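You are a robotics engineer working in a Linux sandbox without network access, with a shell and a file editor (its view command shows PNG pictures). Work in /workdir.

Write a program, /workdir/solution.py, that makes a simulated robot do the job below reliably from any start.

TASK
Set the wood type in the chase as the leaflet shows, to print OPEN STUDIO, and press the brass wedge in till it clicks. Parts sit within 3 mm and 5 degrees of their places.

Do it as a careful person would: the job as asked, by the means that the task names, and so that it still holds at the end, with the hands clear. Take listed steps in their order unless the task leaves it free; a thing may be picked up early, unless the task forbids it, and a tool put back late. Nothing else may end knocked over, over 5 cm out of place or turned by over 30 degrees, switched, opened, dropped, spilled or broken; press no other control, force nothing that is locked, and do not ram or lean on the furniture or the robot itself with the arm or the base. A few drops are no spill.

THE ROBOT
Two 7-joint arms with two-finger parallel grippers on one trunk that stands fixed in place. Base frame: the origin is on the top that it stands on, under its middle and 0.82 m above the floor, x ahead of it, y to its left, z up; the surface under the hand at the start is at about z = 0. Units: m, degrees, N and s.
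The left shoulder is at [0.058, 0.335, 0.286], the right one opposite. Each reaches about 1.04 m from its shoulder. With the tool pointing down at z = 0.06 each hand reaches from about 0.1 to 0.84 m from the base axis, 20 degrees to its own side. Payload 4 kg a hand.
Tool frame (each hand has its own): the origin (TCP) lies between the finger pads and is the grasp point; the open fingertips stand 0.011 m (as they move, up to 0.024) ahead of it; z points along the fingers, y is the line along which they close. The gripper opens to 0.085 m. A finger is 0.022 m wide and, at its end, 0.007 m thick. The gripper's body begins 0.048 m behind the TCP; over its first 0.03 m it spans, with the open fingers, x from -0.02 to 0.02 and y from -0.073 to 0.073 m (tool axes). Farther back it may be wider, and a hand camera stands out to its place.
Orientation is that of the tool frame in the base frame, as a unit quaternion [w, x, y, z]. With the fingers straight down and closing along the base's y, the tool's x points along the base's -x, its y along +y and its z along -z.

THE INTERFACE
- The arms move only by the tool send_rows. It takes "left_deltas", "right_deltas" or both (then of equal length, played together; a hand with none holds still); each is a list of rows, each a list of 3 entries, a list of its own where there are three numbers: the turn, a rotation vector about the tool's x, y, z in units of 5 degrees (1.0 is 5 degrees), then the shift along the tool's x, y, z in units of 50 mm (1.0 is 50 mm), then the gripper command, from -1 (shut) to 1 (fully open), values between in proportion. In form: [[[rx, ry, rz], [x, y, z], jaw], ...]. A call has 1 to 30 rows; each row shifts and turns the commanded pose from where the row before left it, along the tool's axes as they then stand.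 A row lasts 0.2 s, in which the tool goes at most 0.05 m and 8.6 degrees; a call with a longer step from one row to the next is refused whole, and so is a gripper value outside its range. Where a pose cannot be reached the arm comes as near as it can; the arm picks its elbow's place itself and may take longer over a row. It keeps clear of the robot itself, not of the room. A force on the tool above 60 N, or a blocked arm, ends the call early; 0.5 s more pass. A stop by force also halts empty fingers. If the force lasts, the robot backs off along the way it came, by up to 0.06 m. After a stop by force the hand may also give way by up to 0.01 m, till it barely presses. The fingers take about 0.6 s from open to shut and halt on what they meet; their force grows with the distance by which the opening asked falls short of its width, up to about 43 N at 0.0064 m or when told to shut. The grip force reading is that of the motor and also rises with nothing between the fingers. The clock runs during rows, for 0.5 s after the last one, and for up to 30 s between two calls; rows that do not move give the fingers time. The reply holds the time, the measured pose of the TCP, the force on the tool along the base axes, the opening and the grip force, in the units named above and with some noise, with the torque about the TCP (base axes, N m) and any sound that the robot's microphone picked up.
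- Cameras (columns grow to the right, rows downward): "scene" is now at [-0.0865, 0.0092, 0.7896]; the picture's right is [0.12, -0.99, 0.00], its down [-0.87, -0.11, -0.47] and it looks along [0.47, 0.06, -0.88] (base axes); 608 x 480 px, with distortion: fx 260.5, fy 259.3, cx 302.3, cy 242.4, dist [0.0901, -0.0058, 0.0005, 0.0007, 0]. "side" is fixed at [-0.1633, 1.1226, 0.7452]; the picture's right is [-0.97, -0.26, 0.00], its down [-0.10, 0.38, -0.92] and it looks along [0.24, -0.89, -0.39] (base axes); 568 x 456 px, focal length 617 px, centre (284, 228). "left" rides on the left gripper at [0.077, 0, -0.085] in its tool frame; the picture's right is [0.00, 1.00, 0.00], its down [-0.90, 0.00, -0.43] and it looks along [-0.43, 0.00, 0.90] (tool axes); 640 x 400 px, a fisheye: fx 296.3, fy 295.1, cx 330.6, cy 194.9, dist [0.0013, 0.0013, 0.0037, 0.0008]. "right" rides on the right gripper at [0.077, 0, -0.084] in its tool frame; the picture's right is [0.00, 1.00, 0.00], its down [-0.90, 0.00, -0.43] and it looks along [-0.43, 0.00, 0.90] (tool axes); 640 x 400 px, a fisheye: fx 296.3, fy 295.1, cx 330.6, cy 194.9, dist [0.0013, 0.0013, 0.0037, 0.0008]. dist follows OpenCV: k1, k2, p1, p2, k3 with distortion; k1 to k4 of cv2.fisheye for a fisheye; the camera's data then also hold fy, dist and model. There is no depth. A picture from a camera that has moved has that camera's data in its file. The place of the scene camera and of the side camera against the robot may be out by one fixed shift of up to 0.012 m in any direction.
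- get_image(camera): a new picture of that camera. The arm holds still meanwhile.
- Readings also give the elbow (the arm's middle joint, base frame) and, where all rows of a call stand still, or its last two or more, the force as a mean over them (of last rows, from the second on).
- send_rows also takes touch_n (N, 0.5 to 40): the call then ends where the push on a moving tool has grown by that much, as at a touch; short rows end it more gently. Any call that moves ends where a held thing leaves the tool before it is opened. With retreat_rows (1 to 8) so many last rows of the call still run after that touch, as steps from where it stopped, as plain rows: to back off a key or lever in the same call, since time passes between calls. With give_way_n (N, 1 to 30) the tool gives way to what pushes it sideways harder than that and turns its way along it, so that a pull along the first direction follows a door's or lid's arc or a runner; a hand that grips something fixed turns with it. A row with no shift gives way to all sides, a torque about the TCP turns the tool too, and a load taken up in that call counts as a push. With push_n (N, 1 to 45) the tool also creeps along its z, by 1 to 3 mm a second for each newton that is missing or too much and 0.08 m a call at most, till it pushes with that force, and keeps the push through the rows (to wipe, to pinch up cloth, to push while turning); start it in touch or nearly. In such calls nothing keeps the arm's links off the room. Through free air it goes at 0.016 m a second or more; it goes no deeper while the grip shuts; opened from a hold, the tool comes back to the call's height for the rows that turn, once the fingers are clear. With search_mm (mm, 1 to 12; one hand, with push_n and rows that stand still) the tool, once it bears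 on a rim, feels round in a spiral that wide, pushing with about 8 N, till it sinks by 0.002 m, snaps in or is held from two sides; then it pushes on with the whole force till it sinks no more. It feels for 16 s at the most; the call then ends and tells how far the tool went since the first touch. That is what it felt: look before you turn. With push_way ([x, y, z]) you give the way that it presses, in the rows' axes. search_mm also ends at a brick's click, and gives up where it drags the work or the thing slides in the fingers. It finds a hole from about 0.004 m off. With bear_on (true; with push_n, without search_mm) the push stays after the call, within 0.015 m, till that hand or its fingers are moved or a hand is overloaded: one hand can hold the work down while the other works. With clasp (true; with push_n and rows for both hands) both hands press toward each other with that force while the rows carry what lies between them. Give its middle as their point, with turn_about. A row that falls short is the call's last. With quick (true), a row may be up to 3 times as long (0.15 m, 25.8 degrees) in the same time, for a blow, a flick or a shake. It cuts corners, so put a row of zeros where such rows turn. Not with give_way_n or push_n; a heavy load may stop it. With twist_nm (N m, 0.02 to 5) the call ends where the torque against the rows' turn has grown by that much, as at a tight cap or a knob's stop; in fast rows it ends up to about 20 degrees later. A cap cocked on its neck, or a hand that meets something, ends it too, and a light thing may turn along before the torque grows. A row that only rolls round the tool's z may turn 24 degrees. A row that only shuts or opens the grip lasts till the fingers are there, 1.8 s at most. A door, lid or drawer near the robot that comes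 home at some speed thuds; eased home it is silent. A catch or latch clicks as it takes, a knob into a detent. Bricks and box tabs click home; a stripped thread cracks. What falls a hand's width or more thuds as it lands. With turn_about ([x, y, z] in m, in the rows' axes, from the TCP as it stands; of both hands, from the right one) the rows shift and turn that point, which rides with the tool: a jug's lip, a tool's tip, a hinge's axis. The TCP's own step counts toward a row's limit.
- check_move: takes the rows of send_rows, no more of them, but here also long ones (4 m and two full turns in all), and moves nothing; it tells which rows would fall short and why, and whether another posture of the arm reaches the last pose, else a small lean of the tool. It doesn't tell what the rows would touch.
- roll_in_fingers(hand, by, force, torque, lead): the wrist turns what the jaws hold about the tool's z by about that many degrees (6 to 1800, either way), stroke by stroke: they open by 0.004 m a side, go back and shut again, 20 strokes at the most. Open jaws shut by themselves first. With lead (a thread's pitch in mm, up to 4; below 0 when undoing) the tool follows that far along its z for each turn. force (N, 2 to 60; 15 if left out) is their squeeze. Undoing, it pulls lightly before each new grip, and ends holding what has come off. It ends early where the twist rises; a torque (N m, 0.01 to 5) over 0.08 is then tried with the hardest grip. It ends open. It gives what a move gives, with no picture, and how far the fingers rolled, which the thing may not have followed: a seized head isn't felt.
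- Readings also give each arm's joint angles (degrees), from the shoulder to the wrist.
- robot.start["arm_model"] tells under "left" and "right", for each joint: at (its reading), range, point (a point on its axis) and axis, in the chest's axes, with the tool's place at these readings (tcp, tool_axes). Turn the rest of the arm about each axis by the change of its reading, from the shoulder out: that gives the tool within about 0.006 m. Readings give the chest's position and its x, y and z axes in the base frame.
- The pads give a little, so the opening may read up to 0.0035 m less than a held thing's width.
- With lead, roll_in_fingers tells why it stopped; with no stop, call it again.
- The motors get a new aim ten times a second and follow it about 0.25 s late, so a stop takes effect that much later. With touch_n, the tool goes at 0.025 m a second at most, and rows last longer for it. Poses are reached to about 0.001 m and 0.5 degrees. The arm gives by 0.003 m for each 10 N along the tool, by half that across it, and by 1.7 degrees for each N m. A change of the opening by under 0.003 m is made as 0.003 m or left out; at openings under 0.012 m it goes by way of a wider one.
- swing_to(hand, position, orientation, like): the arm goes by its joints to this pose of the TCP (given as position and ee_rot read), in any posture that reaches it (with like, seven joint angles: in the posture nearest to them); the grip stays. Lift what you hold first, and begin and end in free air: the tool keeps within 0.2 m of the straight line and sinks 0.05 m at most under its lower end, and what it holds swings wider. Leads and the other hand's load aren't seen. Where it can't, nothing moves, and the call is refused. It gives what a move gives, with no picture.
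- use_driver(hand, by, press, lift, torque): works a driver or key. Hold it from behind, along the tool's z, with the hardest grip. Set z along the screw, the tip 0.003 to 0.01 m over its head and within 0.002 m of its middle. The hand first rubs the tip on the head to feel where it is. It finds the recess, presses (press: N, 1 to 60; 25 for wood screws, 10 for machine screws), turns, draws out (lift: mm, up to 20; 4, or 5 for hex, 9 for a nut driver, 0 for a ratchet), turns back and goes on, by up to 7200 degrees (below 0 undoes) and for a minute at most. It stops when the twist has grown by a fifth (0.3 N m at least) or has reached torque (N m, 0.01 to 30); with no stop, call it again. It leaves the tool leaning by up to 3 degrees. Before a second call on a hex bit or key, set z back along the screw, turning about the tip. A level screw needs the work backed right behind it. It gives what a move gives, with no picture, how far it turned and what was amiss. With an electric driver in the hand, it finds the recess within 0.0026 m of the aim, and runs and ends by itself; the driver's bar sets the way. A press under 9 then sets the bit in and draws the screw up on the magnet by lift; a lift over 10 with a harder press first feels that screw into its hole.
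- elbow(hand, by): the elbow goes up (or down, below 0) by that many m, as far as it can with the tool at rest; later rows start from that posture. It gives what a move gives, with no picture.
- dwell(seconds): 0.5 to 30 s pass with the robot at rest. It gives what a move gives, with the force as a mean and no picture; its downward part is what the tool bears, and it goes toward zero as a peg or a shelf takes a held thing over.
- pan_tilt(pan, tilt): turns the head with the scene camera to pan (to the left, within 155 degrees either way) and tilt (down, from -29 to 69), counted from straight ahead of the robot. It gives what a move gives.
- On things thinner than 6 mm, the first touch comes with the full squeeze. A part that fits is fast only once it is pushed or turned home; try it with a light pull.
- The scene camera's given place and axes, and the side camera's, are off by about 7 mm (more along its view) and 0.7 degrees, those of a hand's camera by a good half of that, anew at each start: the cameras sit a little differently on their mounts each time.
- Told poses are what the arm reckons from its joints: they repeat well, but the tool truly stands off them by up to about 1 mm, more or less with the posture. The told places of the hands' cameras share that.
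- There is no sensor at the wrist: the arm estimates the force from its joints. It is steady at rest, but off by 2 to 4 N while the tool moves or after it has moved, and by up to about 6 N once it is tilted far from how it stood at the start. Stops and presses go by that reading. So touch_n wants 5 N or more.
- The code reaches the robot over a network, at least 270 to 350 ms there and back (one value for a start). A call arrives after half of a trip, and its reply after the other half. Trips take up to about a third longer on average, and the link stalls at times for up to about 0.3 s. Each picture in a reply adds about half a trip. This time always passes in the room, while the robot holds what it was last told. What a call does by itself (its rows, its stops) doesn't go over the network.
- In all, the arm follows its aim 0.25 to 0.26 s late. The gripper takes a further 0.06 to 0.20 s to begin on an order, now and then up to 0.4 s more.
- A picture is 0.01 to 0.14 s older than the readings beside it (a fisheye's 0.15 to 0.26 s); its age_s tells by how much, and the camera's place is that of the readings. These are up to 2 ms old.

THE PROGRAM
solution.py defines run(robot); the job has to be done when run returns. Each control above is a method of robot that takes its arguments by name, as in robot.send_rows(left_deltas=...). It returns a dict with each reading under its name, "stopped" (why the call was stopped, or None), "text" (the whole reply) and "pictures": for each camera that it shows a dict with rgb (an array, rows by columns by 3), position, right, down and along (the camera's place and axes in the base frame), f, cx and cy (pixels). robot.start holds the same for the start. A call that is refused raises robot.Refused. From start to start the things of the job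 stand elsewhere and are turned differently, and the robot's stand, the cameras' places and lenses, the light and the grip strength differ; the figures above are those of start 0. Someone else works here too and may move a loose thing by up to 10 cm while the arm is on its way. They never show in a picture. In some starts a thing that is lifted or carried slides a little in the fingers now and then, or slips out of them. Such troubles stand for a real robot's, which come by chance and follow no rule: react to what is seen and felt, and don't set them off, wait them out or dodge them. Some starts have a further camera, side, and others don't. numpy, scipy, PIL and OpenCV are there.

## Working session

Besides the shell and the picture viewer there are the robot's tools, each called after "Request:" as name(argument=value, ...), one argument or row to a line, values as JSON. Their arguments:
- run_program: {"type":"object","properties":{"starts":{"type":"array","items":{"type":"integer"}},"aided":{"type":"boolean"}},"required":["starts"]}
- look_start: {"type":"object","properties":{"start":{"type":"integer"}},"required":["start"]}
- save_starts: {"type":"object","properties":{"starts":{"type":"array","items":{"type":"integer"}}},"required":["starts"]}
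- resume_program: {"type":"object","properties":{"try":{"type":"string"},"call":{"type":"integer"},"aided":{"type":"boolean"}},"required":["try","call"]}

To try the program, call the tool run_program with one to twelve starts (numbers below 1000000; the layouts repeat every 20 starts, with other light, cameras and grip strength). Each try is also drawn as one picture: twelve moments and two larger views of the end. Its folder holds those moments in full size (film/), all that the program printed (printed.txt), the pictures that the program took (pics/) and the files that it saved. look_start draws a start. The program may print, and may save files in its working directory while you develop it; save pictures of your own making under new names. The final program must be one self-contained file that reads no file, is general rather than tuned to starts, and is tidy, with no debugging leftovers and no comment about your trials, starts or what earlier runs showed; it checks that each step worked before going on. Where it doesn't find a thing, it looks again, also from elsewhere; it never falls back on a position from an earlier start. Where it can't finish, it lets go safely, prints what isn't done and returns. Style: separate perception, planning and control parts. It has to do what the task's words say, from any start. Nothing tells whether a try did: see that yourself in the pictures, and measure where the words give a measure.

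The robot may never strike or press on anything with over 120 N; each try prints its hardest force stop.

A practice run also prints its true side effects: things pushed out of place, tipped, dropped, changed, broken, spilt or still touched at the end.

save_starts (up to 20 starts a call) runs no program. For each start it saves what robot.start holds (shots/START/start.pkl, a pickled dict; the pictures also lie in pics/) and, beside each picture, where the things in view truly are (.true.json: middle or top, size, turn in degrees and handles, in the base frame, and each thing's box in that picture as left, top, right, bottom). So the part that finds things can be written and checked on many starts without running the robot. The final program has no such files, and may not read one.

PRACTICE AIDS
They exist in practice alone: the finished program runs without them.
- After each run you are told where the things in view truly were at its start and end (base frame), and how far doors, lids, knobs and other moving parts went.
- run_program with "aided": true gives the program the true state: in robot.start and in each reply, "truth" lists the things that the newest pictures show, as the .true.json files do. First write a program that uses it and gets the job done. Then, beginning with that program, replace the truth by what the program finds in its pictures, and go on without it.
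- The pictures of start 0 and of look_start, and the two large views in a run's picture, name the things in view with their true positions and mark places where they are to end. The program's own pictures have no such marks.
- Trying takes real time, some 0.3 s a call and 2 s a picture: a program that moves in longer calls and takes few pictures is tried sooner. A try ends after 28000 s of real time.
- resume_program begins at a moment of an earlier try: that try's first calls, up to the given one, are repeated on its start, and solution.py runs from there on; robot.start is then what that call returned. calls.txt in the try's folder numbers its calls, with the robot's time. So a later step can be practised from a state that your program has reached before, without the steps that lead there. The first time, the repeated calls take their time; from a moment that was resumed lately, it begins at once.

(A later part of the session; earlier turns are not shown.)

```bash
cd /workdir/dev; cat p5_plan.py
```

```text
# ======================================================================================
# Planning: places in the chase, grasps, paths
# ======================================================================================

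FINGERS_DOWN = turn(y=np.pi)
NATURAL_SPIN = {"right": 0.0, "left": np.pi}    # about a part's z: the camera toward the other arm
SIDE = {"right": -1, "left": 1}
# Postures as joint angles in degrees.  A lamp hangs over the left of the bench, so the left arm
# folds up beside it first and then works with its elbow swung far out; a wall stands on the right.
POSTURES = {"right": [[-100, 22, -74, 108, 22, 67, 108]],
            "left": [[-92, 12, -33, 117, 8, 53, 145], [-121, 47, -96, 116, 49, 77, 97]]}
PARKING = {"right": (0.3, -0.55, 0.25), "left": (0.2, 0.62, 0.2)}
ELBOW_OUT = {"right": np.array([14, 52]) * DEG, "left": np.array([60, 84]) * DEG}    # from upright
RIGHTMOST = -0.57           # for elbow and wrist
TRAVEL_HEIGHT = 0.105       # of the tool's origin; what it holds then clears all the type
FALLEN_HEADROOM = 22 * MM   # a fallen part may stand so much taller
FULLY_OPEN = 85 * MM
STAND_OFF = 17 * MM         # room for a finger between a part and the line before it
WALL = WALL_TOP - BED
THICK_FINGER = 12.5 * MM


@dataclass(eq=False)
class Slot:
    """A place in the chase, on its bed; room is what stays free between it and the near wall."""
    shape: Shape
    x: float
    y: float
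    room: float
    alone: bool
    last: bool
    part: Body = None
    done: bool = False
    steps: int = 0
    toppled: list = field(default_factory=list)     # the poses in which its part has lain on its side or face

    def offset(self, bed_pose):
        """How far a part stands from here: to the right, ahead, up, and turned."""
        return step_between(shift(self.x, self.y), bed_pose)[[0, 1, 2, 5]]

    def in_line(self, x):
        """Whether an offset along the line is harmless: the next part closes up any gap."""
        return (self.shape.size[0] - INSIDE[0]) / 2 - self.x - 3 * MM < x < 3 * MM

    def within_push(self, bed_pose):
        """Whether a push away from the robot would bring a part home."""
        x, y, z, yaw = self.offset(bed_pose)
        return (self.in_line(x) and -STAND_OFF - 12 * MM < y < 2.5 * MM and abs(z) < 3.5 * MM
                and abs(yaw) < 12 * DEG)

    def seats(self, bed_pose, tolerance):
        """Whether a part is home."""
        x, y, z, yaw = self.offset(bed_pose)
        return (self.in_line(x) and abs(y) < tolerance and abs(z) < 2.5 * MM
                and abs(yaw) * max(self.shape.size[:2]) / 2 < tolerance)


def lay_out():
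    """The slots in the leaflet's order, each line tight against the right and the far wall."""
    slots, far = [], INSIDE[1] / 2
    for line in LINES:
        right = INSIDE[0] / 2
        for index, name in enumerate(line):
            width, depth = SHAPES[name].size[:2]
            alone = len(line) == 1
            slots.append(Slot(SHAPES[name], 0.0 if alone else right - width / 2, far - depth / 2,
                              far - depth + INSIDE[1] / 2, alone, index == len(line) - 1))
            right -= width
        far -= depth
    return slots


@dataclass
class Grasp:
    """The tool's pose in a part's frame, the part's width between the fingers, and their opening."""
    tool: np.ndarray
    width: float
    clear_opening: float


def make_grasp(extent, spin, lean=0.0, tip=5 * MM, x=0.0, y=0.0, play=14 * MM):
    """A grasp on a box from above, leaning about the closing line, with the fingers' lowest point at tip."""
    width = extent[1] if abs(np.cos(spin)) > 0.5 else extent[0]
    pivot = max(extent[2] - 9 * MM, tip)
    beyond = (pivot - tip - FINGER_WIDTH / 2 * abs(np.sin(lean))) / np.cos(lean)
    tool = (shift(x, y, pivot) @ turn(z=spin) @ FINGERS_DOWN @ turn(y=lean)
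            @ shift(z=beyond - fingertip(width)))
    return Grasp(tool, width, width + play)


def setting_grasp(slot, hand):
    """The upright grasp with which a hand can stand a part in the chase; the wedge is held by its tab."""
    if slot.shape is WEDGE:
        return make_grasp(np.array(TAB) * MM, -np.pi / 2, tip=WEDGE.size[2] + 1.5 * MM, y=-4 * MM)
    tip = 5 * MM if slot.room > STAND_OFF + 2 * THICK_FINGER else WALL + 0.8 * MM
    overhang = max(FINGER_WIDTH / 2 + 1.5 * MM - slot.shape.size[0] / 2, 0)
    return make_grasp(slot.shape.extent, NATURAL_SPIN[hand], tip=tip, x=-overhang)


def setting_path(slot, neighbour_edge):
    """Poses of a part on the bed: above its place, then the steps that stand it there.

    It comes down clear of the part before it and is slid up to that; the last one of a line
    is slid above the wall, which closes up the line, and is then let down into the gap.
    """
    y = slot.y - (slot.room / 2 + 0.5 * MM if slot.shape is WEDGE else STAND_OFF)
    if slot.alone:
        return [shift(0, y, 32 * MM), shift(0, y, WALL + 4 * MM), shift(0, y, -0.4 * MM)]
    start = min(slot.x, neighbour_edge - slot.shape.size[0] / 2) - 5 * MM
    if slot.last or start - slot.shape.size[0] / 2 < -INSIDE[0] / 2 + 2 * MM:
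        height = WALL + 2.5 * MM
        return [shift(start, y, 32 * MM), shift(start, y, height), shift(slot.x, y, height),
                shift(slot.x - MM, y, height), shift(slot.x - MM, y, -0.4 * MM)]
    return [shift(start, y, 32 * MM), shift(start, y, 1.5 * MM), shift(slot.x + MM, y, 1.5 * MM),
            shift(slot.x + 0.5 * MM, y, -0.4 * MM)]


PUSH_OPENING = 80 * MM


def pushing_pose(slot, hand, x, y):
    """The tool on the bed with the tip of its near finger's pad at x, y, the far finger held high."""
    height = 7 * MM if slot.room > STAND_OFF + 2 * THICK_FINGER else WALL + 3 * MM
    pitch = np.arcsin((28 * MM - height) / PUSH_OPENING)
    return (shift(x, y, height) @ turn(x=pitch) @ shift(0, PUSH_OPENING / 2, fingertip(PUSH_OPENING))
            @ turn(z=NATURAL_SPIN[hand]) @ FINGERS_DOWN)


def upright(hand, x, y, z, spin=0.0):
    """The tool pointing down at a place; unspun, it closes toward the robot."""
    return shift(x, y, z) @ turn(z=NATURAL_SPIN[hand] + spin - np.pi / 2) @ FINGERS_DOWN


def lifted(tool, height=TRAVEL_HEIGHT):
    return shift(z=max(height - tool[2, 3], 0)) @ tool


def through(waypoints, length=36 * MM, angle=8 * DEG):
    """Poses on the straight ways from the first waypoint on, in steps no longer than those given."""
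    poses = []
    for start, end in zip(waypoints, waypoints[1:]):
        step = step_between(start, end)
        count = int(np.ceil(max(np.linalg.norm(step[:3]) / length, np.linalg.norm(step[3:]) / angle) - 1e-3))
        poses += [start @ nudge(step * (index + 1) / count) for index in range(count)]
    return poses


class Reach:
    """Where an arm can put its wrist: in a shell round its shoulder."""

    def __init__(self, model, chest):
        joints = np.array(model["point"])
        upper, fore = np.linalg.norm(joints[3] - joints[1]), np.linalg.norm(joints[5] - joints[3])
        bend = model["range"][3][1] * DEG
        self.shoulder = joints[1] + chest
        self.hand_length = np.linalg.norm(joints[5] - model["tcp"])
        self.nearest = np.sqrt(upper ** 2 + fore ** 2 + 2 * upper * fore * np.cos(bend)) + 10 * MM
        self.farthest = upper + fore - 15 * MM

    def wrist(self, tool):
        return transform(tool, [0, 0, -self.hand_length]) - self.shoulder

    def allows(self, *tools):
        return all(self.nearest < np.linalg.norm(self.wrist(tool)) < self.farthest for tool in tools)

    def skirt(self, tool):
        """The pose, moved forward if its wrist would come too near the shoulder."""
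        x, y, z = self.wrist(tool)
        least = np.sqrt(max((self.nearest + 10 * MM) ** 2 - y * y - z * z, 0))
        return shift(x=max(least - x, 0) if least > 0 else 0) @ tool

    def routes(self, start, goal):
        """Ways up to the travelling height, across and down to the goal.

        The tool turns along the way, at its beginning or at its end, and far turns may go either way round.
        """
        up, over = lifted(start), lifted(goal)
        step = step_between(up, over)
        angle, halfway = np.linalg.norm(step[3:]), up @ nudge(step / 2)
        stretches = [(up, over), (up, up), (over, over)][:3 if angle > 20 * DEG else 1]
        middles = [halfway, halfway @ turn(z=np.pi)][:2 if angle > 120 * DEG else 1]
        for (first, last), middle in itertools.product(stretches, middles):
            places = first[:3, 3], (first + last)[:3, 3] / 2, last[:3, 3]
            turning = [pose(place, tool[:3, :3]) for place, tool in zip(places, (up, middle, over))]
            across = through([up, *turning, over])
            yield [*through([start, up]), *map(self.skirt, across[:-1]), over, *through([over, goal])]


class Linkage:
    """The joints of an arm, for foreseeing its posture while the tool follows a way."""

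    def __init__(self, hand, model, chest, angles, tool):
        self.points, self.axes = np.array(model["point"]) + chest, np.array(model["axis"])
        self.angles, self.limits = np.array(model["at"]) * DEG, np.array(model["range"]).T * DEG
        self.hand, self.tool = hand, np.eye(4)
        self.tool = inverse(self.forward(angles)[0]) @ tool

    def forward(self, angles):
        """The tool's pose, and a point and the axis of each joint."""
        link, points, axes = np.eye(4), [], []
        for point, axis, change in zip(self.points, self.axes, angles - self.angles):
            points.append(transform(link, point))
            axes.append(link[:3, :3] @ axis)
            rotation = cv2.Rodrigues(axis * change)[0]
            link = link @ pose(point - rotation @ point, rotation)
        return link @ self.tool, np.array(points), np.array(axes)

    def follow(self, angles, goal):
        """The joint angles after the least motion that takes the tool to a pose nearby."""
        for _ in range(3):
            tool, points, axes = self.forward(angles)
            error = step_between(tool, goal).reshape(2, 3) @ tool[:3, :3].T
            slopes = np.hstack([np.cross(axes, tool[:3, 3] - points), axes])
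            angles = angles + slopes @ np.linalg.solve(slopes.T @ slopes + 1e-5 * np.eye(6), error.ravel())
        return angles

    def elbow(self, angles):
        return self.forward(angles)[1][3]

    def swivel(self, angles):
        """How far the elbow is swung outward from upright."""
        shoulder, elbow, wrist = self.forward(angles)[1][1::2]
        axis = unit(wrist - shoulder)
        up = unit([0, 0, 1] - axis * axis[2])
        return np.arctan2((elbow - shoulder) @ np.cross(up, axis) * SIDE[self.hand], (elbow - shoulder) @ up)

    def swung(self, angles, swivel):
        """The joint angles after the elbow has gone to a swivel with the tool at rest."""
        tool = self.forward(angles)[0]
        for _ in range(8):
            _, points, axes = self.forward(angles)
            idle = np.linalg.svd(np.hstack([np.cross(axes, tool[:3, 3] - points), axes]))[0][:, -1]
            now = self.swivel(angles)
            rate = (self.swivel(angles + 1e-3 * idle) - now) / 1e-3
            angles = self.follow(angles + idle * np.clip((swivel - now) / rate, -0.3, 0.3), tool)
        return angles

    def ease(self, angles):
        """How far, as an angle, a posture is from the room, the joints' limits and a straight wrist."""
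        _, elbow, wrist = self.forward(angles)[1][1::2]
        swivel, (least, most) = self.swivel(angles), ELBOW_OUT[self.hand]
        return min(swivel - least, most - swivel, angles[5] - 21 * DEG, 3 * (elbow[1] - RIGHTMOST),
                   20 * (wrist[1] - RIGHTMOST), *(angles - self.limits[0]), *(self.limits[1] - angles))

    def postures(self, angles, way):
        """A posture and those that follow it along a way, for as long as they are at ease."""
        postures = [angles]
        for tool in way:
            angles = self.follow(angles, tool)
            if self.ease(angles) < 0:
                break
            postures.append(angles)
        return postures

    def next_leg(self, angles, way):
        """The postures for the first stretch of a way; where need be, it begins with the elbow swung."""
        legs = [self.postures(angles, way)]
        if len(legs[0]) <= min(len(way), 4):
            for swivel in np.linspace(*ELBOW_OUT[self.hand], 7)[1:-1]:
                start = self.swung(angles, swivel)
                if abs(self.elbow(start) - self.elbow(angles))[2] > 0.012 and self.ease(start) > 0:
                    legs.append(self.postures(start, way))
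        return max(legs, key=lambda leg: (len(leg), min(self.ease(leg[0]), self.ease(leg[-1]))))

    def arrival(self, angles, way):
        """The posture at the end of a way, or None if that can't be followed at ease."""
        while way:
            leg = self.next_leg(angles, way)
            if len(leg) == 1:
                return None
            angles, way = leg[-1], way[len(leg) - 1:]
        return angles


# ======================================================================================
# Planning: bringing a part to a better place, and standing a fallen one up
# ======================================================================================

WIDEST_GRASP = 60 * MM
ROLLING_LEAN = -38 * DEG        # taken so, a part is rolled a quarter turn by leaning the other way
FINGER_SECTIONS = np.array([(8, 0), (12.5, 12), (20, 24), (32, 36)]) * MM   # thickness, way back from the tip


def obstacles(world, part):
    """Footprint and top of the board, the chase, all parts but the given one, and what was felt."""
    board = np.c_[rectangle(*BOARD_SIZE), np.zeros(4)]
    solids = [transform(world.board, board)] + [transform(world.chase.pose, solid.corners) for solid in CHASE.solids]
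    solids += [other.corners() for other in world.parts if other is not part]
    return [(hull(corners), corners[:, 2].max()) for corners in solids] + world.felt


def finger_boxes(part_pose, grasp):
    """The corners of boxes that enclose the fingers, open or shut on the part."""
    thickness, back = np.tile(FINGER_SECTIONS + [(grasp.clear_opening - grasp.width) / 2, 0], (2, 1)).T
    side = np.repeat([-1, 1], len(FINGER_SECTIONS))
    middles = np.c_[0 * side, side * (grasp.width + thickness) / 2, fingertip(grasp.width) - back - 5 * MM]
    sizes = np.c_[0 * side + FINGER_WIDTH + 3 * MM, thickness + 2 * MM, 0 * side + 10 * MM]
    return transform(part_pose @ grasp.tool, middles[:, None] + CORNERS * sizes[:, None])


def under_fingertips(tool, grasp):
    """Obstacles that would stop the open fingers just where they are."""
    tips = finger_boxes(tool @ inverse(grasp.tool), grasp)[::len(FINGER_SECTIONS)]
    return [(hull(box), box[:, 2].min()) for box in tips]


def fingers_fit(things, part_pose, grasp):
    """Whether the fingers find room beside a part at a pose, among the obstacles."""
    boxes = finger_boxes(part_pose, grasp)
    lowest, whole = boxes[..., 2].min(axis=1) - 0.3 * MM, hull(boxes.reshape(-1, 3))
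    return lowest.min() > 0 and not any(
        overlap(hull(box), outline) for outline, top in things if lowest.min() < top and overlap(whole, outline)
        for box in boxes[lowest < top])


def attitudes(shape):
    """The poses in which a part lies square on the floor over the origin, the upright one first.

    A long part is never stood on its end.
    """
    turns = sorted(Rotation.create_group("O").as_matrix().round(), key=lambda matrix: -matrix.trace())
    heights = [np.abs(matrix[2]) @ shape.extent for matrix in turns]
    return [pose((0, 0, height / 2), matrix) @ shift(z=-shape.height / 2)
            for matrix, height in zip(turns, heights) if height < WIDEST_GRASP]


def disorder(shape, attitude):
    """0 for a part that stands ready to be set, 1 if it is turned, 2 on its side and 3 face down."""
    if attitude[2, 2] > 0.7:
        return 0 if attitude[0, 0] > 0.7 or (shape.symmetric and attitude[0, 0] < -0.7) else 1
    return 2 if attitude[2, 2] > -0.7 else 3


def grasp_lying(shape, attitude, spin, lean, tip=5 * MM, aside=0.0, play=14 * MM):
    """A grasp from above on a part that lies in an attitude, aside from its middle along the fingers' width."""
    extent = np.abs(attitude[:3, :3]) @ shape.extent
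    grasp = make_grasp(extent, spin, lean, tip, aside * np.cos(spin), aside * np.sin(spin), play)
    grasp.tool = inverse(attitude) @ grasp.tool
    return grasp


def moving_grasps(shape, attitude):
    """Grasps for a part that lies about in an attitude, each with a cost; a firm and roomy one costs least."""
    extent = np.abs(attitude[:3, :3]) @ shape.extent
    tips = {2.5 * MM if shape is WEDGE or extent[2] < 15 * MM else 4 * MM, WALL + 0.4 * MM, extent[2] - 9 * MM}
    leans = np.array([0, 10, -10, 20, -20, 30, -30, 38, -38]) * DEG
    pad = grid(FINGER_WIDTH - 2 * MM, 20 * MM, 2 * MM).reshape(-1, 3)[:, [0, 2, 1]]
    spins = [quarter * np.pi / 2 for quarter in range(4) if extent[1 - quarter % 2] < WIDEST_GRASP]
    for spin, lean, tip, aside, play in itertools.product(
            spins, leans, tips, np.arange(-12, 13, 4) * MM, (14 * MM, 5 * MM)):
        grasp = grasp_lying(shape, attitude, spin, lean, tip, aside, play)
        touch = transform(grasp.tool, pad + [0, 0, fingertip(grasp.width) - 11 * MM]) - [0, 0, shape.size[2] / 2]
        bite = (np.abs(touch) < shape.size / 2).all(axis=1).mean()
        if bite > 0.05:
            yield 40 * (1 - bite) + 300 * (bite < 0.1) + (abs(aside) - 3 * play) / MM, grasp


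def awkwardness(hand, tool):
    """A cost for how far a hand leans and is spun; infinite where it or its camera would touch the bench."""
    lean, roll = np.arcsin(np.clip(tool[2, :2], -1, 1)) / DEG
    if tool[2, 2] > 0 or lean < -41 or abs(roll) > 36 or abs(lean) + abs(roll) > 58:
        return np.inf
    spin = np.arccos(np.clip(-SIDE[hand] * tool[0, 1], -1, 1)) / DEG
    return 0.5 * abs(lean) + abs(roll) + 0.07 * spin


def free_places(world, things, shape, attitude):
    """Poses of a part in an attitude on the board with room round them; those near the chase first."""
    xs, ys = np.arange(130, 380, 15) * MM, np.linspace(-75, 75, 9) * MM
    for x, y in sorted(itertools.product([*xs, *-xs], ys), key=lambda at: abs(at[0]) + 0.2 * abs(at[1])):
        body = Body(shape, world.board @ shift(x, y) @ attitude)
        outline = body.outline(10 * MM)
        if world.on_board(body.corners(8 * MM)).all() and not any(
                top > BOARD_TOP + MM and overlap(outline, other) for other, top in things):
            yield body.pose


def relay_plans(world, part, reaches, can_set, toppled):
    """Ways to take a part to a better place, the best first, as (hand, grasp, new pose).

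    reaches holds the Reach of each hand, the preferred one first; can_set tells of an upright
    pose whether the part can be set from there; toppled lists poses that it is not to come back to.
    """
    shape, things, lying = part.shape, obstacles(world, part), attitudes(part.shape)
    present = max(lying, key=lambda attitude: round((part.pose @ inverse(attitude))[2, 2], 3))
    worst = max(disorder(shape, present), 1)

    def workable(hand, part_pose, grasp):
        tool = part_pose @ grasp.tool
        wrist = transform(inverse(world.board), reaches[hand].wrist(tool) + reaches[hand].shoulder)
        return reaches[hand].allows(tool) and wrist[1] < BOARD_SIZE[1] / 2 and fingers_fit(things, part_pose, grasp)

    def leads_on(attitude, place):
        rank = disorder(shape, attitude)
        stale = [(part.pose, 0.06)] + [(old, 0.15) for old in toppled if old[:3, 2] @ place[:3, 2] > 0.8]
        if rank >= disorder(shape, present) and any(np.linalg.norm((place - old)[:2, 3]) < gap for old, gap in stale):
            return False
        if rank < 2:
            return rank == 1 or can_set(place if attitude[0, 0] > 0 else place @ turn(z=np.pi))
        return np.abs(attitude[1, :3]) @ shape.extent < WIDEST_GRASP and any(
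            disorder(shape, turn(y=-SIDE[hand] * np.pi / 2) @ attitude) < rank
            and workable(hand, place, grasp_lying(shape, attitude, NATURAL_SPIN[hand], ROLLING_LEAN))
            for hand in reaches)

    @functools.cache
    def goals(index):
        return [place for place in free_places(world, things, shape, lying[index]) if leads_on(lying[index], place)]

    def side(place):
        return world.in_chase(place)[0, 3] > 0

    options = []
    for (order, hand), (cost, grasp) in itertools.product(enumerate(reaches), moving_grasps(shape, present)):
        cost += 8 * order + awkwardness(hand, part.pose @ grasp.tool)
        for index, attitude in enumerate(lying):
            if np.isfinite(cost) and disorder(shape, attitude) <= worst:
                total = (cost + 200 * disorder(shape, attitude) + 60 * (attitude[0, 0] < 0 and not part.fallen)
                         + awkwardness(hand, world.board @ attitude @ grasp.tool))
                options += [(total, hand, grasp, index)] if np.isfinite(total) else []
    offered = set()
    for _, hand, grasp, index in sorted(options, key=lambda option: option[0]):
        kind = hand, index, tuple(grasp.tool[:3, :3].round(2).ravel())
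        if kind not in offered and fingers_fit([], lying[index], grasp) and workable(hand, part.pose, grasp):
            sides = set()       # one goal is offered on each side of the chase
            for goal in goals(index):
                if side(goal) not in sides and workable(hand, goal, grasp):
                    sides.add(side(goal))
                    offered.add(kind)
                    yield hand, grasp, goal
```

```bash
cd /workdir/dev; cat p6_arm.py
```

```text
# ======================================================================================
# Control: the arms
# ======================================================================================

class Setback(Exception):
    """A step didn't come out as planned; the job looks again and has another try."""


class GiveUp(Exception):
    """The job can't be finished."""


class Arm:
    """One arm: its moves in the base frame, its gripper and its camera."""

    def __init__(self, robot, hand):
        self.robot, self.hand, self.reading = robot, hand, robot.start
        model, chest = robot.start["arm_model"][hand], np.array(robot.start["chest position"])
        self.reach, self.linkage = Reach(model, chest), Linkage(hand, model, chest, self.angles, self.tool)
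        self.aim = self.tool
        self.asked_opening = self.opening
        self.tool_in_camera = inverse(View(self.picture()).told) @ self.tool
        self.mount = np.eye(4)
        self.sounds = []

    @property
    def tool(self):
        w, x, y, z = self.reading[f"{self.hand}_ee_rot"]
        return pose(self.reading[f"{self.hand}_position"], Rotation.from_quat([x, y, z, w]).as_matrix())

    @property
    def opening(self):
        return self.reading[f"{self.hand}_grip_width"]

    @property
    def angles(self):
        return np.array(self.reading[f"{self.hand}_joint angles"]) * DEG

    @property
    def astray(self):
        """Whether the elbow has swung inward or the wrist has flipped; only a swing by the joints mends that."""
        return min(self.linkage.swivel(self.angles), self.angles[5]) < 3 * DEG

    @property
    def cramped(self):
        """Whether a joint of the wrist is at the end of its range."""
        return np.abs(self.angles - self.linkage.limits)[:, 4:].min() < 2 * DEG

    def holds(self, width):
        return width - 5 * MM < self.opening < width + 1.5 * MM

    def picture(self):
        return self.robot.get_image(camera=self.hand)["pictures"][self.hand]

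    def look(self):
        picture = self.picture()
        return View(picture, self.mount, View(picture).told @ self.tool_in_camera, self.opening)

    def rows(self, poses, opening):
        jaw = float(np.clip(2 * opening / FULLY_OPEN - 1, -1, 1))
        steps = [step_between(a, b) for a, b in zip([self.aim, *poses], poses)]
        return {f"{self.hand}_deltas": [[(step[3:] / (5 * DEG)).tolist(), (step[:3] / (50 * MM)).tolist(), jaw]
                                        for step in steps]}

    def plan(self, angles, start, goal):
        """A way from one pose to another, and the posture at its end; that is None if no way is at ease."""
        ways = list(self.reach.routes(start, goal))
        for way in ways:
            arrival = angles if self.astray else self.linkage.arrival(angles, way)
            if arrival is not None:
                return way, arrival
        return ways[0], None

    def can_visit(self, stops, opening):
        """Whether the way to each of the poses in turn is within reach, at ease and clear of the robot itself."""
        waypoints, angles = [], self.angles
        for start, goal in zip([self.aim, *stops], stops):
            way, angles = self.plan(angles, start, goal)
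            if angles is None:
                DEBUG("uneasy", self.hand)
                return False
            waypoints += way
        kept, last = [], self.aim
        for tool in waypoints:
            step = step_between(last, tool)
            if np.linalg.norm(step[:3]) > MM or np.linalg.norm(step[3:]) > DEG:
                kept.append(tool)
                last = tool
        if not kept:
            return True
        kept = [kept[index] for index in np.unique(np.linspace(len(kept) - 1, 0, 30).round().astype(int))]
        try:
            reply = self.robot.check_move(**self.rows(kept, opening))
        except self.robot.Refused:
            return False
        DEBUG("check", self.hand, reply["text"])
        return "every row is in reach" in reply["text"]

    def move(self, waypoints, step=45 * MM, opening=None, rest=0, **options):
        """Go through the waypoints, then rest for some rows; gives why the arm stopped early, or None."""
        if opening is not None:
            self.asked_opening = opening
        poses = through([self.aim, *waypoints], step, 8.2 * DEG)
        poses += [poses[-1] if poses else self.aim] * (rest if poses else max(rest, 1))
        for first in range(0, len(poses), 30):
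            chunk = poses[first:first + 30]
            stopped = self.send(chunk, **options)
            if not (stopped or options or self.is_at(chunk[-1])):
                stopped = self.send([self.aim] * 3) or (None if self.is_at(self.aim) else "it fell short")
            if stopped:
                self.aim = self.tool
                return stopped
        if rest and not options:
            self.aim = self.aim @ nudge(step_between(self.aim, self.tool) / 2)
        return None

    def send(self, poses, **options):
        self.reading = self.robot.send_rows(**self.rows(poses, self.asked_opening), **options)
        self.sounds += [self.reading["heard"]] if self.reading.get("heard") else []
        self.aim = poses[-1]
        DEBUG("move", self, poses[-1], options)
        return self.reading["stopped"]

    def is_at(self, tool):
        error = step_between(tool, self.tool)
        return np.linalg.norm(error[:3]) < 5 * MM and np.linalg.norm(error[3:]) < 2 * DEG

    def travel(self, goal, opening=None):
        """Go to a pose in free air and come to rest there."""
        way = self.plan(self.angles, self.aim, goal)[0]
        while way:
            count = len(way) if self.astray else self.mind_elbow(way)
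            stopped = self.move(way[:count], opening=opening, rest=int(count == len(way)))
            if stopped:
                raise Setback(f"the {self.hand} arm stopped on its way: {stopped}")
            way = way[count:]

    def mind_elbow(self, way):
        """Swing the elbow if the way asks for it; gives how many of its poses may then follow."""
        wanted = self.linkage.next_leg(self.angles, way)[0]
        rise = (self.linkage.elbow(wanted) - self.linkage.elbow(self.angles))[2]
        if abs(rise) > 0.01:
            self.reading = self.robot.elbow(hand=self.hand, by=float(rise))
            DEBUG("move", self, self.aim, f"elbow {rise:.3f}")
        return max(len(self.linkage.postures(self.angles, way)) - 1, 1)

    def swing(self, goal, posture):
        """Go to a pose by the joints, in a posture like the given one; tells whether that worked."""
        x, y, z, w = Rotation.from_matrix(goal[:3, :3]).as_quat()
        try:
            self.reading = self.robot.swing_to(hand=self.hand, position=goal[:3, 3].tolist(),
                                               orientation=[w, x, y, z], like=posture)
        except self.robot.Refused:
            return False
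        DEBUG("move", self, goal, "swing")
        self.aim = self.tool
        return not self.reading["stopped"]

    def unwind(self):
        """Roll the wrist halfway back, point the fingers down and rise; tells whether that worked."""
        rolled = pose(self.aim[:3, 3], self.linkage.forward(self.angles * [1, 1, 1, 1, 1, 1, 0.5])[0][:3, :3])
        down = level(rolled @ FINGERS_DOWN, rolled[2, 3]) @ FINGERS_DOWN
        return self.move([rolled, down, lifted(down, 0.22)], step=20 * MM) is None

    def feel(self, goal, step=4 * MM):
        """Go slowly and straight to a pose, or till something is touched; gives the way left."""
        self.move([goal], step=step, touch_n=7)
        return np.linalg.norm(goal[:3, 3] - self.tool[:3, 3])

    def press(self, force):
        """Press along the fingers with a force, for a moment."""
        self.move([], rest=8, push_n=force)
        self.aim = self.tool

    def rise(self, height=TRAVEL_HEIGHT, step=15 * MM):
        self.move([lifted(self.aim, height)], step=step)

    def set_opening(self, opening):
        self.move([], opening=opening)
```

```bash
cd /workdir/dev; cat p7_job.py
```

```text
# ======================================================================================
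# Control: the job
# ======================================================================================

@dataclass
class Load:
    """A part in the fingers, with the grasp and the pose that it was taken from."""
    part: Body
    grasp: Grasp
    origin: np.ndarray


class Typesetter:
    TRIES = 24          # steps that may be spent on one slot

    def __init__(self, robot):
        self.robot = robot
        self.arms = {hand: Arm(robot, hand) for hand in ("right", "left")}
        self.world = World()
        self.slots = lay_out()
        self.active = None
        self.load = None
        self.begun = False
        self.clicked = False

    # ---- the arms' turns

    def withdraw(self, arm):
        """Bring an arm from wherever it starts to its parking place and its working posture."""
        (x, y, z), parking = arm.aim[:3, 3], PARKING[arm.hand]
        way = [(x - 0.02, y, max(z - 0.06, min(z, 0.28))), (0.3, y, parking[2]),
               (0.3, 0.55 * SIDE[arm.hand], parking[2]), parking]
        arm.move([pose(point, arm.aim[:3, :3]) for point in way], step=30 * MM, opening=FULLY_OPEN)
        if not all(arm.swing(upright(arm.hand, *parking), posture) for posture in POSTURES[arm.hand]):
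            raise Setback(f"the {arm.hand} arm can't take up its working posture")

    def park(self):
        """Take the working arm out of the way; by its joints if it can't otherwise regain its posture."""
        if self.active:
            arm, parking = self.active, upright(self.active.hand, *PARKING[self.active.hand])
            if arm.cramped and arm.unwind():
                arm.swing(parking, POSTURES[arm.hand][-1])
            arm.travel(parking, FULLY_OPEN)
            if arm.astray:
                arm.swing(parking, POSTURES[arm.hand][-1])
            self.active = None

    def take(self, hand):
        """Make one arm the working one, with the other out of its way."""
        if self.active is not self.arms[hand]:
            self.park()
        self.active = self.arms[hand]
        return self.active

    def hands(self, place):
        """Both hands, first the one at work unless it would have to reach far across to the place."""
        return sorted(self.arms, key=lambda hand: (SIDE[hand] * place[1] < -0.2, self.arms[hand] is not self.active))

    def feasible(self, hand, stops, opening):
        """Whether a hand can go to each of the poses in turn."""
        return self.arms[hand].reach.allows(*stops, *map(lifted, stops)) and self.take(hand).can_visit(stops, opening)

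    # ---- looking

    def begin(self):
        """Clear the view, measure the chase with both hands' cameras and find the parts."""
        self.park()
        for arm in self.arms.values():
            self.withdraw(arm)
        self.find_chase()
        self.calibrate("left")
        self.world.board = level(self.world.chase.pose, BOARD_TOP)
        self.survey(self.world.on_bed(shift(x=-0.255))[:3, 3], 0.15, [LETTERS])
        self.calibrate("right")
        self.survey(self.world.on_bed(shift(x=0.23))[:3, 3], 0.12, KINDS[1:])
        self.begun = True

    def find_chase(self):
        """Find the chase roughly with the head's camera, turning the head if need be."""
        self.park()
        for aim in (None, (0, 62), (25, 62), (-25, 62)):
            if aim:
                self.robot.pan_tilt(pan=aim[0], tilt=aim[1])
            view = View(self.robot.get_image(camera="scene")["pictures"]["scene"])
            if self.world.find_chase(view, (0.3, 0.03), 0.33):
                return
        raise GiveUp("the chase is not to be seen")

    def calibrate(self, hand):
        """Learn how a hand's camera sits, and just where the chase is, from three sides."""
        for _ in range(3):
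            arm, views = self.take(hand), []
            for spin, height in ((0, 0.17), (60 * DEG, 0.13), (-60 * DEG, 0.13)):
                tool = arm.reach.skirt(upright(hand, *self.world.chase.pose[:2, 3], height, spin) @ shift(x=-0.03))
                if self.feasible(hand, [tool], FULLY_OPEN):
                    arm.travel(tool, FULLY_OPEN)
                    views.append(arm.look())
            if len(views) > 1 and self.world.find_chase(views[0], self.world.chase.pose[:2, 3], 0.12):
                mount, chase, support = fit_mount(views, self.world.chase, [])
                DEBUG("mount", hand, mount, chase, support)
                if support > 0.6:
                    arm.mount = mount
                    self.world.move_chase(chase.pose)
                    return
            self.find_chase()
        raise GiveUp("the chase can't be measured with the hand's camera")

    def look_down(self, centre, height, spin=0.0, aside=0.0):
        """A picture of a place from above, by whichever hand gets there."""
        for hand in self.hands(centre):
            tool = self.arms[hand].reach.skirt(upright(hand, *centre[:2], height, spin) @ shift(0.015, aside))
            if self.feasible(hand, [tool], FULLY_OPEN):
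                self.active.travel(tool, FULLY_OPEN)
                return self.active.look()
        return None

    def survey(self, centre, radius, kinds=KINDS, height=0.22, spin=0.0):
        """Search the board round a place; loose parts that are no longer there are forgotten."""
        view = self.look_down(centre, height, spin)
        if view is None:
            return
        if np.linalg.norm(centre[:2] - self.world.chase.pose[:2, 3]) < 0.15:
            self.follow_chase(view)
        for kind in kinds:
            known = [part for part in self.world.near(centre, radius) if part.shape in kind and view.shows(part)]
            found = self.world.scan(view, kind, centre, radius)
            self.dismiss([part for part in known if part not in found])

    def dismiss(self, parts):
        """Forget parts that were not seen, except those that are set, which only a review may undo."""
        for part in parts:
            if not any(slot.done and slot.part is part for slot in self.slots):
                self.world.forget(part)

    def hunt(self, shape, place, near=False):
        """Search round a place for a part that may lie any way up, then from close by; tells whether it is found."""
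        rounds = [(0.12, [(0.21, 65 * DEG), (0.23, 0), (0.21, -65 * DEG)])] if not near else []
        rounds += [(0.03, [(0.15, -80 * DEG, -0.08), (0.15, -45 * DEG), (0.15, 45 * DEG), (0.15, 80 * DEG, 0.08)])]
        count = self.world.count(shape)
        for radius, stances in rounds:
            views = [view for view in (self.look_down(place, *stance) for stance in stances) if view]
            if len(views) < 2:
                return False
            doubtful = self.world.doubtful(views, self.world.near(place, 0.15))
            self.dismiss(doubtful)
            if self.world.count(shape) > count:
                return True
            part = find_fallen(self.world, views, shape, place, radius, doubtful)
            if part is None or not part.fallen:
                return part is not None or self.world.count(shape) > count
            place = part.middle
        print(f"{shape.name} lies tilted by {tilt(part.pose) / DEG:.0f} degrees")
        self.world.parts.append(part)
        return True

    def follow_chase(self, view):
        """Bring the model of the chase up to date, searching for it if it has been moved."""
        if not self.world.track_chase(view):
            if not self.world.find_chase(view, self.world.chase.pose[:2, 3], 0.13):
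                self.find_chase()
            self.world.track_chase(view)

    def confirm(self, view, part):
        """Refit a part to a near view, or to one from aside, as gloss can hide it; else it is forgotten."""
        arm, start = self.active, self.active.aim
        for aside in (None, (-0.055, 0.03), (0, -0.06)):
            if aside:
                stance = arm.reach.skirt(start @ shift(*aside, -0.02))
                if not arm.can_visit([stance, start], arm.asked_opening):
                    continue
                arm.travel(stance)
                view = arm.look()
            self.world.register(part)
            if part in self.world.scan(view, family(part.shape), part.middle, 15 * MM):
                return arm.travel(start) if aside else None
        self.world.forget(part)
        raise Setback(f"{part.shape.name} is not where it was")

    def inspect(self, arm, part):
        """Measure the chase, a part that has just come into it, and the others."""
        view = arm.look()
        if not self.world.track_chase(view):
            raise Setback("the chase is not where it was")
        self.confirm(view, part)
        self.world.refit(view, [other for other in self.world.contents() if other is not part])
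        DEBUG("inspect", part, self.world.in_chase(part.pose))

    def review(self):
        """Look at all that has been set; a slot whose part isn't in its place is no longer done."""
        unseen = [slot.part for slot in self.slots if slot.done]
        for x, height, spin in ((0, 0.14, 0), (0.03, 0.17, 40 * DEG), (-0.03, 0.17, -40 * DEG)):
            view = self.look_down(self.world.on_bed(shift(x))[:3, 3], height, spin) if unseen else None
            if view is not None:
                self.follow_chase(view)
                seen = self.world.refit(view, unseen)
                unseen = [part for part in unseen if part not in seen]
        for slot in self.slots:
            if slot.done and (slot.part in unseen or not slot.seats(self.world.in_chase(slot.part.pose), 2.3 * MM)):
                print(f"{slot.shape.name} is no longer in its place")
                slot.done = False
        for part in unseen:
            self.world.forget(part)

    def choose(self, slot):
        """The part for a slot, a fallen or a near one first; the board is searched if the model has none."""
        places = [self.world.on_bed(shift(x))[:3, 3] for x in (0, -0.24, 0.24)]
        searches = [functools.partial(self.survey, place, 0.2, KINDS, height, spin)
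                    for height, spin in ((0.22, 0), (0.19, 50 * DEG)) for place in places]
        searches += [functools.partial(self.hunt, slot.shape, self.world.on_bed(shift(x))[:3, 3])
                     for x in (0, -0.17, -0.32, 0.17, 0.32)]
        while True:
            used = [other.part for other in self.slots if other is not slot and other.done]
            spare = [part for part in self.world.parts if part.shape is slot.shape and part not in used]
            if spare:
                return max(spare, key=lambda part: (part.fallen, self.world.holds(part.middle), part is slot.part,
                                                    part.middle[0]))
            if not searches:
                raise GiveUp(f"{slot.shape.name} is not to be found")
            searches.pop(0)()

    # ---- moving parts

    def line_before(self, slot):
        return [other for other in self.slots if other.done and other.y == slot.y and other.x > slot.x]

    def neighbour_edge(self, slot):
        """Where the line so far ends on its left, on the bed."""
        return min([self.world.in_chase(other.part.pose)[0, 3] - other.shape.size[0] / 2
                    for other in self.line_before(slot)], default=INSIDE[0] / 2)

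    def setting_stops(self, slot, hand, part_pose):
        """The poses that a hand has to reach to set a part from where it stands."""
        grasp = setting_grasp(slot, hand)
        target = self.world.on_bed(setting_path(slot, self.neighbour_edge(slot))[-1])
        stops = [part_pose @ grasp.tool, target @ grasp.tool]
        if slot.shape is not WEDGE:
            near = slot.y - slot.shape.size[1] / 2 - STAND_OFF - 4 * MM
            stops.append(self.world.on_bed(pushing_pose(slot, hand, slot.x, near)))
        return stops

    def bring(self, part, slot):
        """Stand a part in the chase if a hand can do so from where it is, else move it to a better place."""
        things = obstacles(self.world, part)
        for hand in self.hands(part.middle):
            grasp = setting_grasp(slot, hand)
            if (fingers_fit(things, part.pose, grasp)
                    and self.feasible(hand, self.setting_stops(slot, hand, part.pose), grasp.clear_opening)):
                self.pick(part, grasp)
                return self.stand_in_chase(slot)
        return self.relay(part, slot)

    def relay(self, part, slot):
        """Move a part to a free place on the board, standing it up and turning it as far as may be."""
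        things = obstacles(self.world, part)

        def can_set(place):
            return any(arm.reach.allows(*self.setting_stops(slot, hand, place))
                       and fingers_fit(things, place, setting_grasp(slot, hand)) for hand, arm in self.arms.items())

        reaches = {hand: self.arms[hand].reach for hand in self.hands(part.middle)}
        for hand, grasp, goal in itertools.islice(relay_plans(self.world, part, reaches, can_set, slot.toppled), 60):
            DEBUG("plan", hand, awkwardness(hand, part.pose @ grasp.tool), np.round(np.arcsin((part.pose @ grasp.tool)[2, :2]) / DEG), np.round(np.arcsin((goal @ grasp.tool)[2, :2]) / DEG), round(tilt(goal) / DEG), np.round(goal[:3, 3] * 1e3))
            if self.feasible(hand, [part.pose @ grasp.tool, goal @ grasp.tool], grasp.clear_opening):
                print(f"moving {part.shape.name} to a better place")
                self.pick(part, grasp)
                slot.toppled += [self.load.origin] if tilt(self.load.origin) > 60 * DEG else []
                return self.stand_on_board(goal)
        felt, self.world.felt = self.world.felt, []
        raise (Setback if felt else GiveUp)(f"{part.shape.name} can't be taken up as it lies")

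    def pick(self, part, grasp):
        """Look at a part from just above, take it and lift it."""
        arm, origin, extra = self.active, part.pose, FALLEN_HEADROOM * part.fallen
        arm.travel(lifted(origin @ grasp.tool, TRAVEL_HEIGHT + extra), max(grasp.clear_opening, 64 * MM))
        if not part.fallen:
            self.confirm(arm.look(), part)
            change = step_between(origin, part.pose)
            if np.linalg.norm(change[:2]) > 8 * MM or abs(change[5]) > 8 * DEG:
                raise Setback(f"{part.shape.name} has been moved")
            origin = level(part.pose, part.pose[2, 3])
        tool = origin @ grasp.tool
        arm.move([shift(z=26 * MM + extra) @ tool], step=15 * MM, opening=grasp.clear_opening, rest=1)
        if arm.feel(tool, 5 * MM) > 4 * MM:
            self.world.felt += under_fingertips(arm.tool, grasp)
            raise Setback(f"the fingers met something beside {part.shape.name}")
        self.world.felt = []
        arm.set_opening(0.0)
        self.world.forget(part)
        if not arm.holds(grasp.width):
            arm.set_opening(grasp.clear_opening)
            raise Setback(f"the fingers missed {part.shape.name}")
        self.load = Load(part, grasp, origin)
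        arm.rise(max(TRAVEL_HEIGHT, arm.aim[2, 3] + extra) + extra)
        self.check_hold()

    def check_hold(self):
        if not self.active.holds(self.load.grasp.width):
            raise Setback(f"{self.load.part.shape.name} slipped in the fingers")

    def look_at_load(self):
        """Measure how the part sits in the fingers; gives the view."""
        self.check_hold()
        view, part, grasp = self.active.look(), self.load.part, self.load.grasp
        grasp.tool = fit_held(view, part.shape, grasp.tool)
        part.pose = view.tool @ inverse(grasp.tool)
        return view

    def lower_to(self, place):
        """Let the part that is held down onto a place; tells whether it got there."""
        goal = place @ self.load.grasp.tool
        self.active.move([shift(z=26 * MM + FALLEN_HEADROOM * self.load.part.fallen) @ goal], step=15 * MM)
        return self.active.feel(shift(z=-0.5 * MM) @ goal, 5 * MM) < 9 * MM

    def release(self, opening):
        arm, part = self.active, self.load.part
        part.pose = arm.tool @ inverse(self.load.grasp.tool)
        arm.set_opening(opening)
        self.load = None
        if not part.fallen:
            self.world.register(part)
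        arm.rise(arm.aim[2, 3] + 22 * MM + FALLEN_HEADROOM * part.fallen, 8 * MM)

    def stand_on_board(self, place):
        """Put the part that is held down at a place; one that had fallen is looked at afresh."""
        arm, part, grasp = self.active, self.load.part, self.load.grasp
        arm.travel(lifted(place @ grasp.tool, arm.aim[2, 3]))
        if not part.fallen:
            self.look_at_load()
        arrived = self.lower_to(place)
        self.check_hold()
        if not arrived:
            raise Setback(f"{part.shape.name} met something on the board")
        self.release(grasp.clear_opening)
        if part.fallen and not self.hunt(part.shape, part.middle, near=True):
            raise Setback(f"{part.shape.name} is not where it was put")

    def stand_in_chase(self, slot):
        """Stand the part that is held just short of its place; the wedge is pressed home at once."""
        arm, part, grasp = self.active, self.load.part, self.load.grasp
        above, *steps = setting_path(slot, self.neighbour_edge(slot))
        arm.travel(lifted(self.world.on_bed(above) @ grasp.tool))
        if not self.world.track_chase(self.look_at_load(), [part]):
            raise Setback("the chase is not where it was")
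        arm.sounds.clear()
        arm.move([self.world.on_bed(above) @ grasp.tool], step=10 * MM, rest=1)
        tight = slot.alone or slot.last
        for place in steps:
            asides = (0, 1.4, -1.4, 2.8, -2.8, 4.2, -4.2) if tight and place is steps[-1] else (0,)
            if not any(self.ease_to(shift(*aside * MM * grasp.tool[:2, 0]) @ place) for aside in asides):
                raise Setback(f"{part.shape.name} met something on its way into the chase")
        for other in self.line_before(slot):        # their gaps have been closed up
            place = self.world.in_chase(other.part.pose)
            other.part.pose = self.world.on_bed(shift(other.x - place[0, 3]) @ place)
        if not tight:                               # a line that is let go under pressure springs back
            arm.move([shift(*-MM * self.world.chase.pose[:3, 0]) @ arm.tool], rest=1)
        if slot.shape is WEDGE:
            self.press_till_click()
            return self.release(grasp.width + 8 * MM)
        self.release(grasp.width + 3 * MM)
        part.pose = self.world.on_bed(steps[-1])

    def ease_to(self, place):
        """Take the part that is held to a pose on the bed; if it is stopped short, it comes back."""
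        arm, before = self.active, self.active.aim
        goal = self.world.on_bed(place) @ self.load.grasp.tool
        if before[2, 3] > goal[2, 3] + 5 * MM and np.linalg.norm((goal - before)[:2, 3]) > MM:
            arm.move([lifted(goal, before[2, 3])], step=4 * MM, rest=1)
        way_left = arm.feel(goal)
        self.check_hold()
        if way_left < (6 * MM if self.load.part.shape is WEDGE else 4 * MM):
            return True
        arm.move([before], step=5 * MM)
        return False

    def press_till_click(self):
        for force in (26, 35, 44, None):
            self.clicked = any(word in sound for sound in self.active.sounds for word in ("click", "snap"))
            if self.clicked or force is None:
                return
            self.active.press(force)

    def push_home(self, part, slot):
        """Push a part that stands in the chase up to the line before it, looking before and after."""
        def behind(hand, gap):
            x, y = self.world.in_chase(part.pose)[:2, 3]
            x = min(x, x + (slot.shape.size[0] - FINGER_WIDTH) / 2 - 1.5 * MM)
            return self.world.on_bed(pushing_pose(slot, hand, x, y - slot.shape.size[1] / 2 - gap))

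        hand = next((hand for hand in self.hands(part.middle)
                     if self.arms[hand].reach.allows(behind(hand, 4 * MM))), None)
        if hand is None:
            raise GiveUp(f"no hand can push {part.shape.name} home")
        arm = self.take(hand)
        arm.travel(lifted(behind(hand, 4 * MM), 0.095), PUSH_OPENING)
        self.inspect(arm, part)
        place = self.world.in_chase(part.pose)
        if not slot.within_push(place) or slot.seats(place, 1.0 * MM):
            return
        start = behind(hand, 3 * MM + abs(np.sin(heading(place))) * FINGER_WIDTH / 2)
        end = behind(hand, place[1, 3] - slot.y - 0.4 * MM)
        arm.move([shift(z=20 * MM) @ start], step=15 * MM)
        if arm.feel(start, 5 * MM) > 4 * MM:
            raise Setback(f"the finger met something behind {part.shape.name}")
        arm.feel(end, 3 * MM)
        part.pose = self.world.on_bed(shift(place[0, 3], slot.y))
        back = shift(*unit(start[:3, 3] - end[:3, 3]) * 3 * MM) @ arm.aim
        arm.move([back, lifted(back, 0.095)], step=12 * MM, rest=1)
        self.inspect(arm, part)

    # ---- the order of work

    def advance(self, slot):
        """Do the next thing that a slot needs."""
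        if self.active and (self.active.astray or self.active.cramped):
            self.park()
        slot.part = part = self.choose(slot)
        place = self.world.in_chase(part.pose)
        if part.fallen:
            self.relay(part, slot)
        elif slot.shape is WEDGE:
            if self.clicked:
                slot.done = True
                return self.review()
            self.review()
            if self.open_slots() == [slot]:
                self.bring(part, slot)
        elif slot.seats(place, 1.0 * MM):
            slot.done = True
            print(f"{slot.shape.name} is set")
        elif slot.within_push(place):
            self.push_home(part, slot)
        else:
            self.bring(part, slot)

    def free_hand(self):
        """Lift the working hand clear and put back what it still holds; tells whether it had lost that."""
        arm, load = self.active, self.load
        arm.rise(TRAVEL_HEIGHT + FALLEN_HEADROOM)
        if load and arm.opening > 3 * MM:
            arm.travel(lifted(load.origin @ load.grasp.tool, arm.aim[2, 3]))
            self.lower_to(load.origin)
        lost = load is not None and arm.opening <= 3 * MM
        if load and not lost:
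            self.release(load.grasp.clear_opening)
        self.load = None
        return lost

    def recover(self, slot):
        """Free the hand, look round the place where things went wrong, and account for the slot's part.

        The search for upright parts is kept away from one that may have fallen.
        """
        arm, fallen = self.active, slot.part is not None and slot.part.fallen
        trouble = place = (arm.tool if arm else self.world.chase.pose)[:3, 3]
        if arm:
            if self.free_hand():
                print(f"{slot.shape.name} has slipped out of the fingers")
                fallen = True
            place = arm.tool[:3, 3]
        radius = min(np.linalg.norm((trouble - place)[:2]) - 0.05, 0.14) if fallen else 0.14
        if radius > 0.03:
            self.survey(trouble, radius)
        self.world.parts = [part for part in self.world.parts if not part.fallen]
        needed = sum(other.shape is slot.shape for other in self.slots)
        if self.world.count(slot.shape) < needed and self.hunt(slot.shape, place):
            return
        if np.linalg.norm(trouble[:2] - self.world.chase.pose[:2, 3]) < 0.13:
            self.review()

    def open_slots(self):
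        """The slots that are still to be filled, or whose part has been lost from sight."""
        for slot in self.slots:
            slot.done = slot.done and slot.part in self.world.parts
        return [slot for slot in self.slots if not slot.done]

    def work(self):
        troubled = None
        while self.open_slots():
            slot = troubled or self.open_slots()[0]
            slot.steps += 1
            if slot.steps > self.TRIES:
                raise GiveUp(f"{slot.shape.name} would not go into its place")
            try:
                if not self.begun:
                    self.begin()
                elif troubled:
                    self.recover(slot)
                else:
                    self.advance(slot)
                troubled = None
            except Setback as setback:
                print(f"another try: {setback}")
                troubled = slot

    def leave(self):
        """Put down whatever is held and take the hands away."""
        for _ in range(3):
            try:
                if self.load:
                    self.free_hand()
                return self.park()
            except (Setback, self.robot.Refused) as reason:
                print(f"trouble in taking the hands away: {reason}")


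def run(robot):
    job = Typesetter(robot)
    try:
        job.work()
        print("OPEN STUDIO is set and the wedge has clicked home")
    except (GiveUp, Setback, robot.Refused) as reason:
        missing = ", ".join(slot.shape.name for slot in job.open_slots())
        print(f"not done, because {reason}; still to be set: {missing}")
    job.leave()
```

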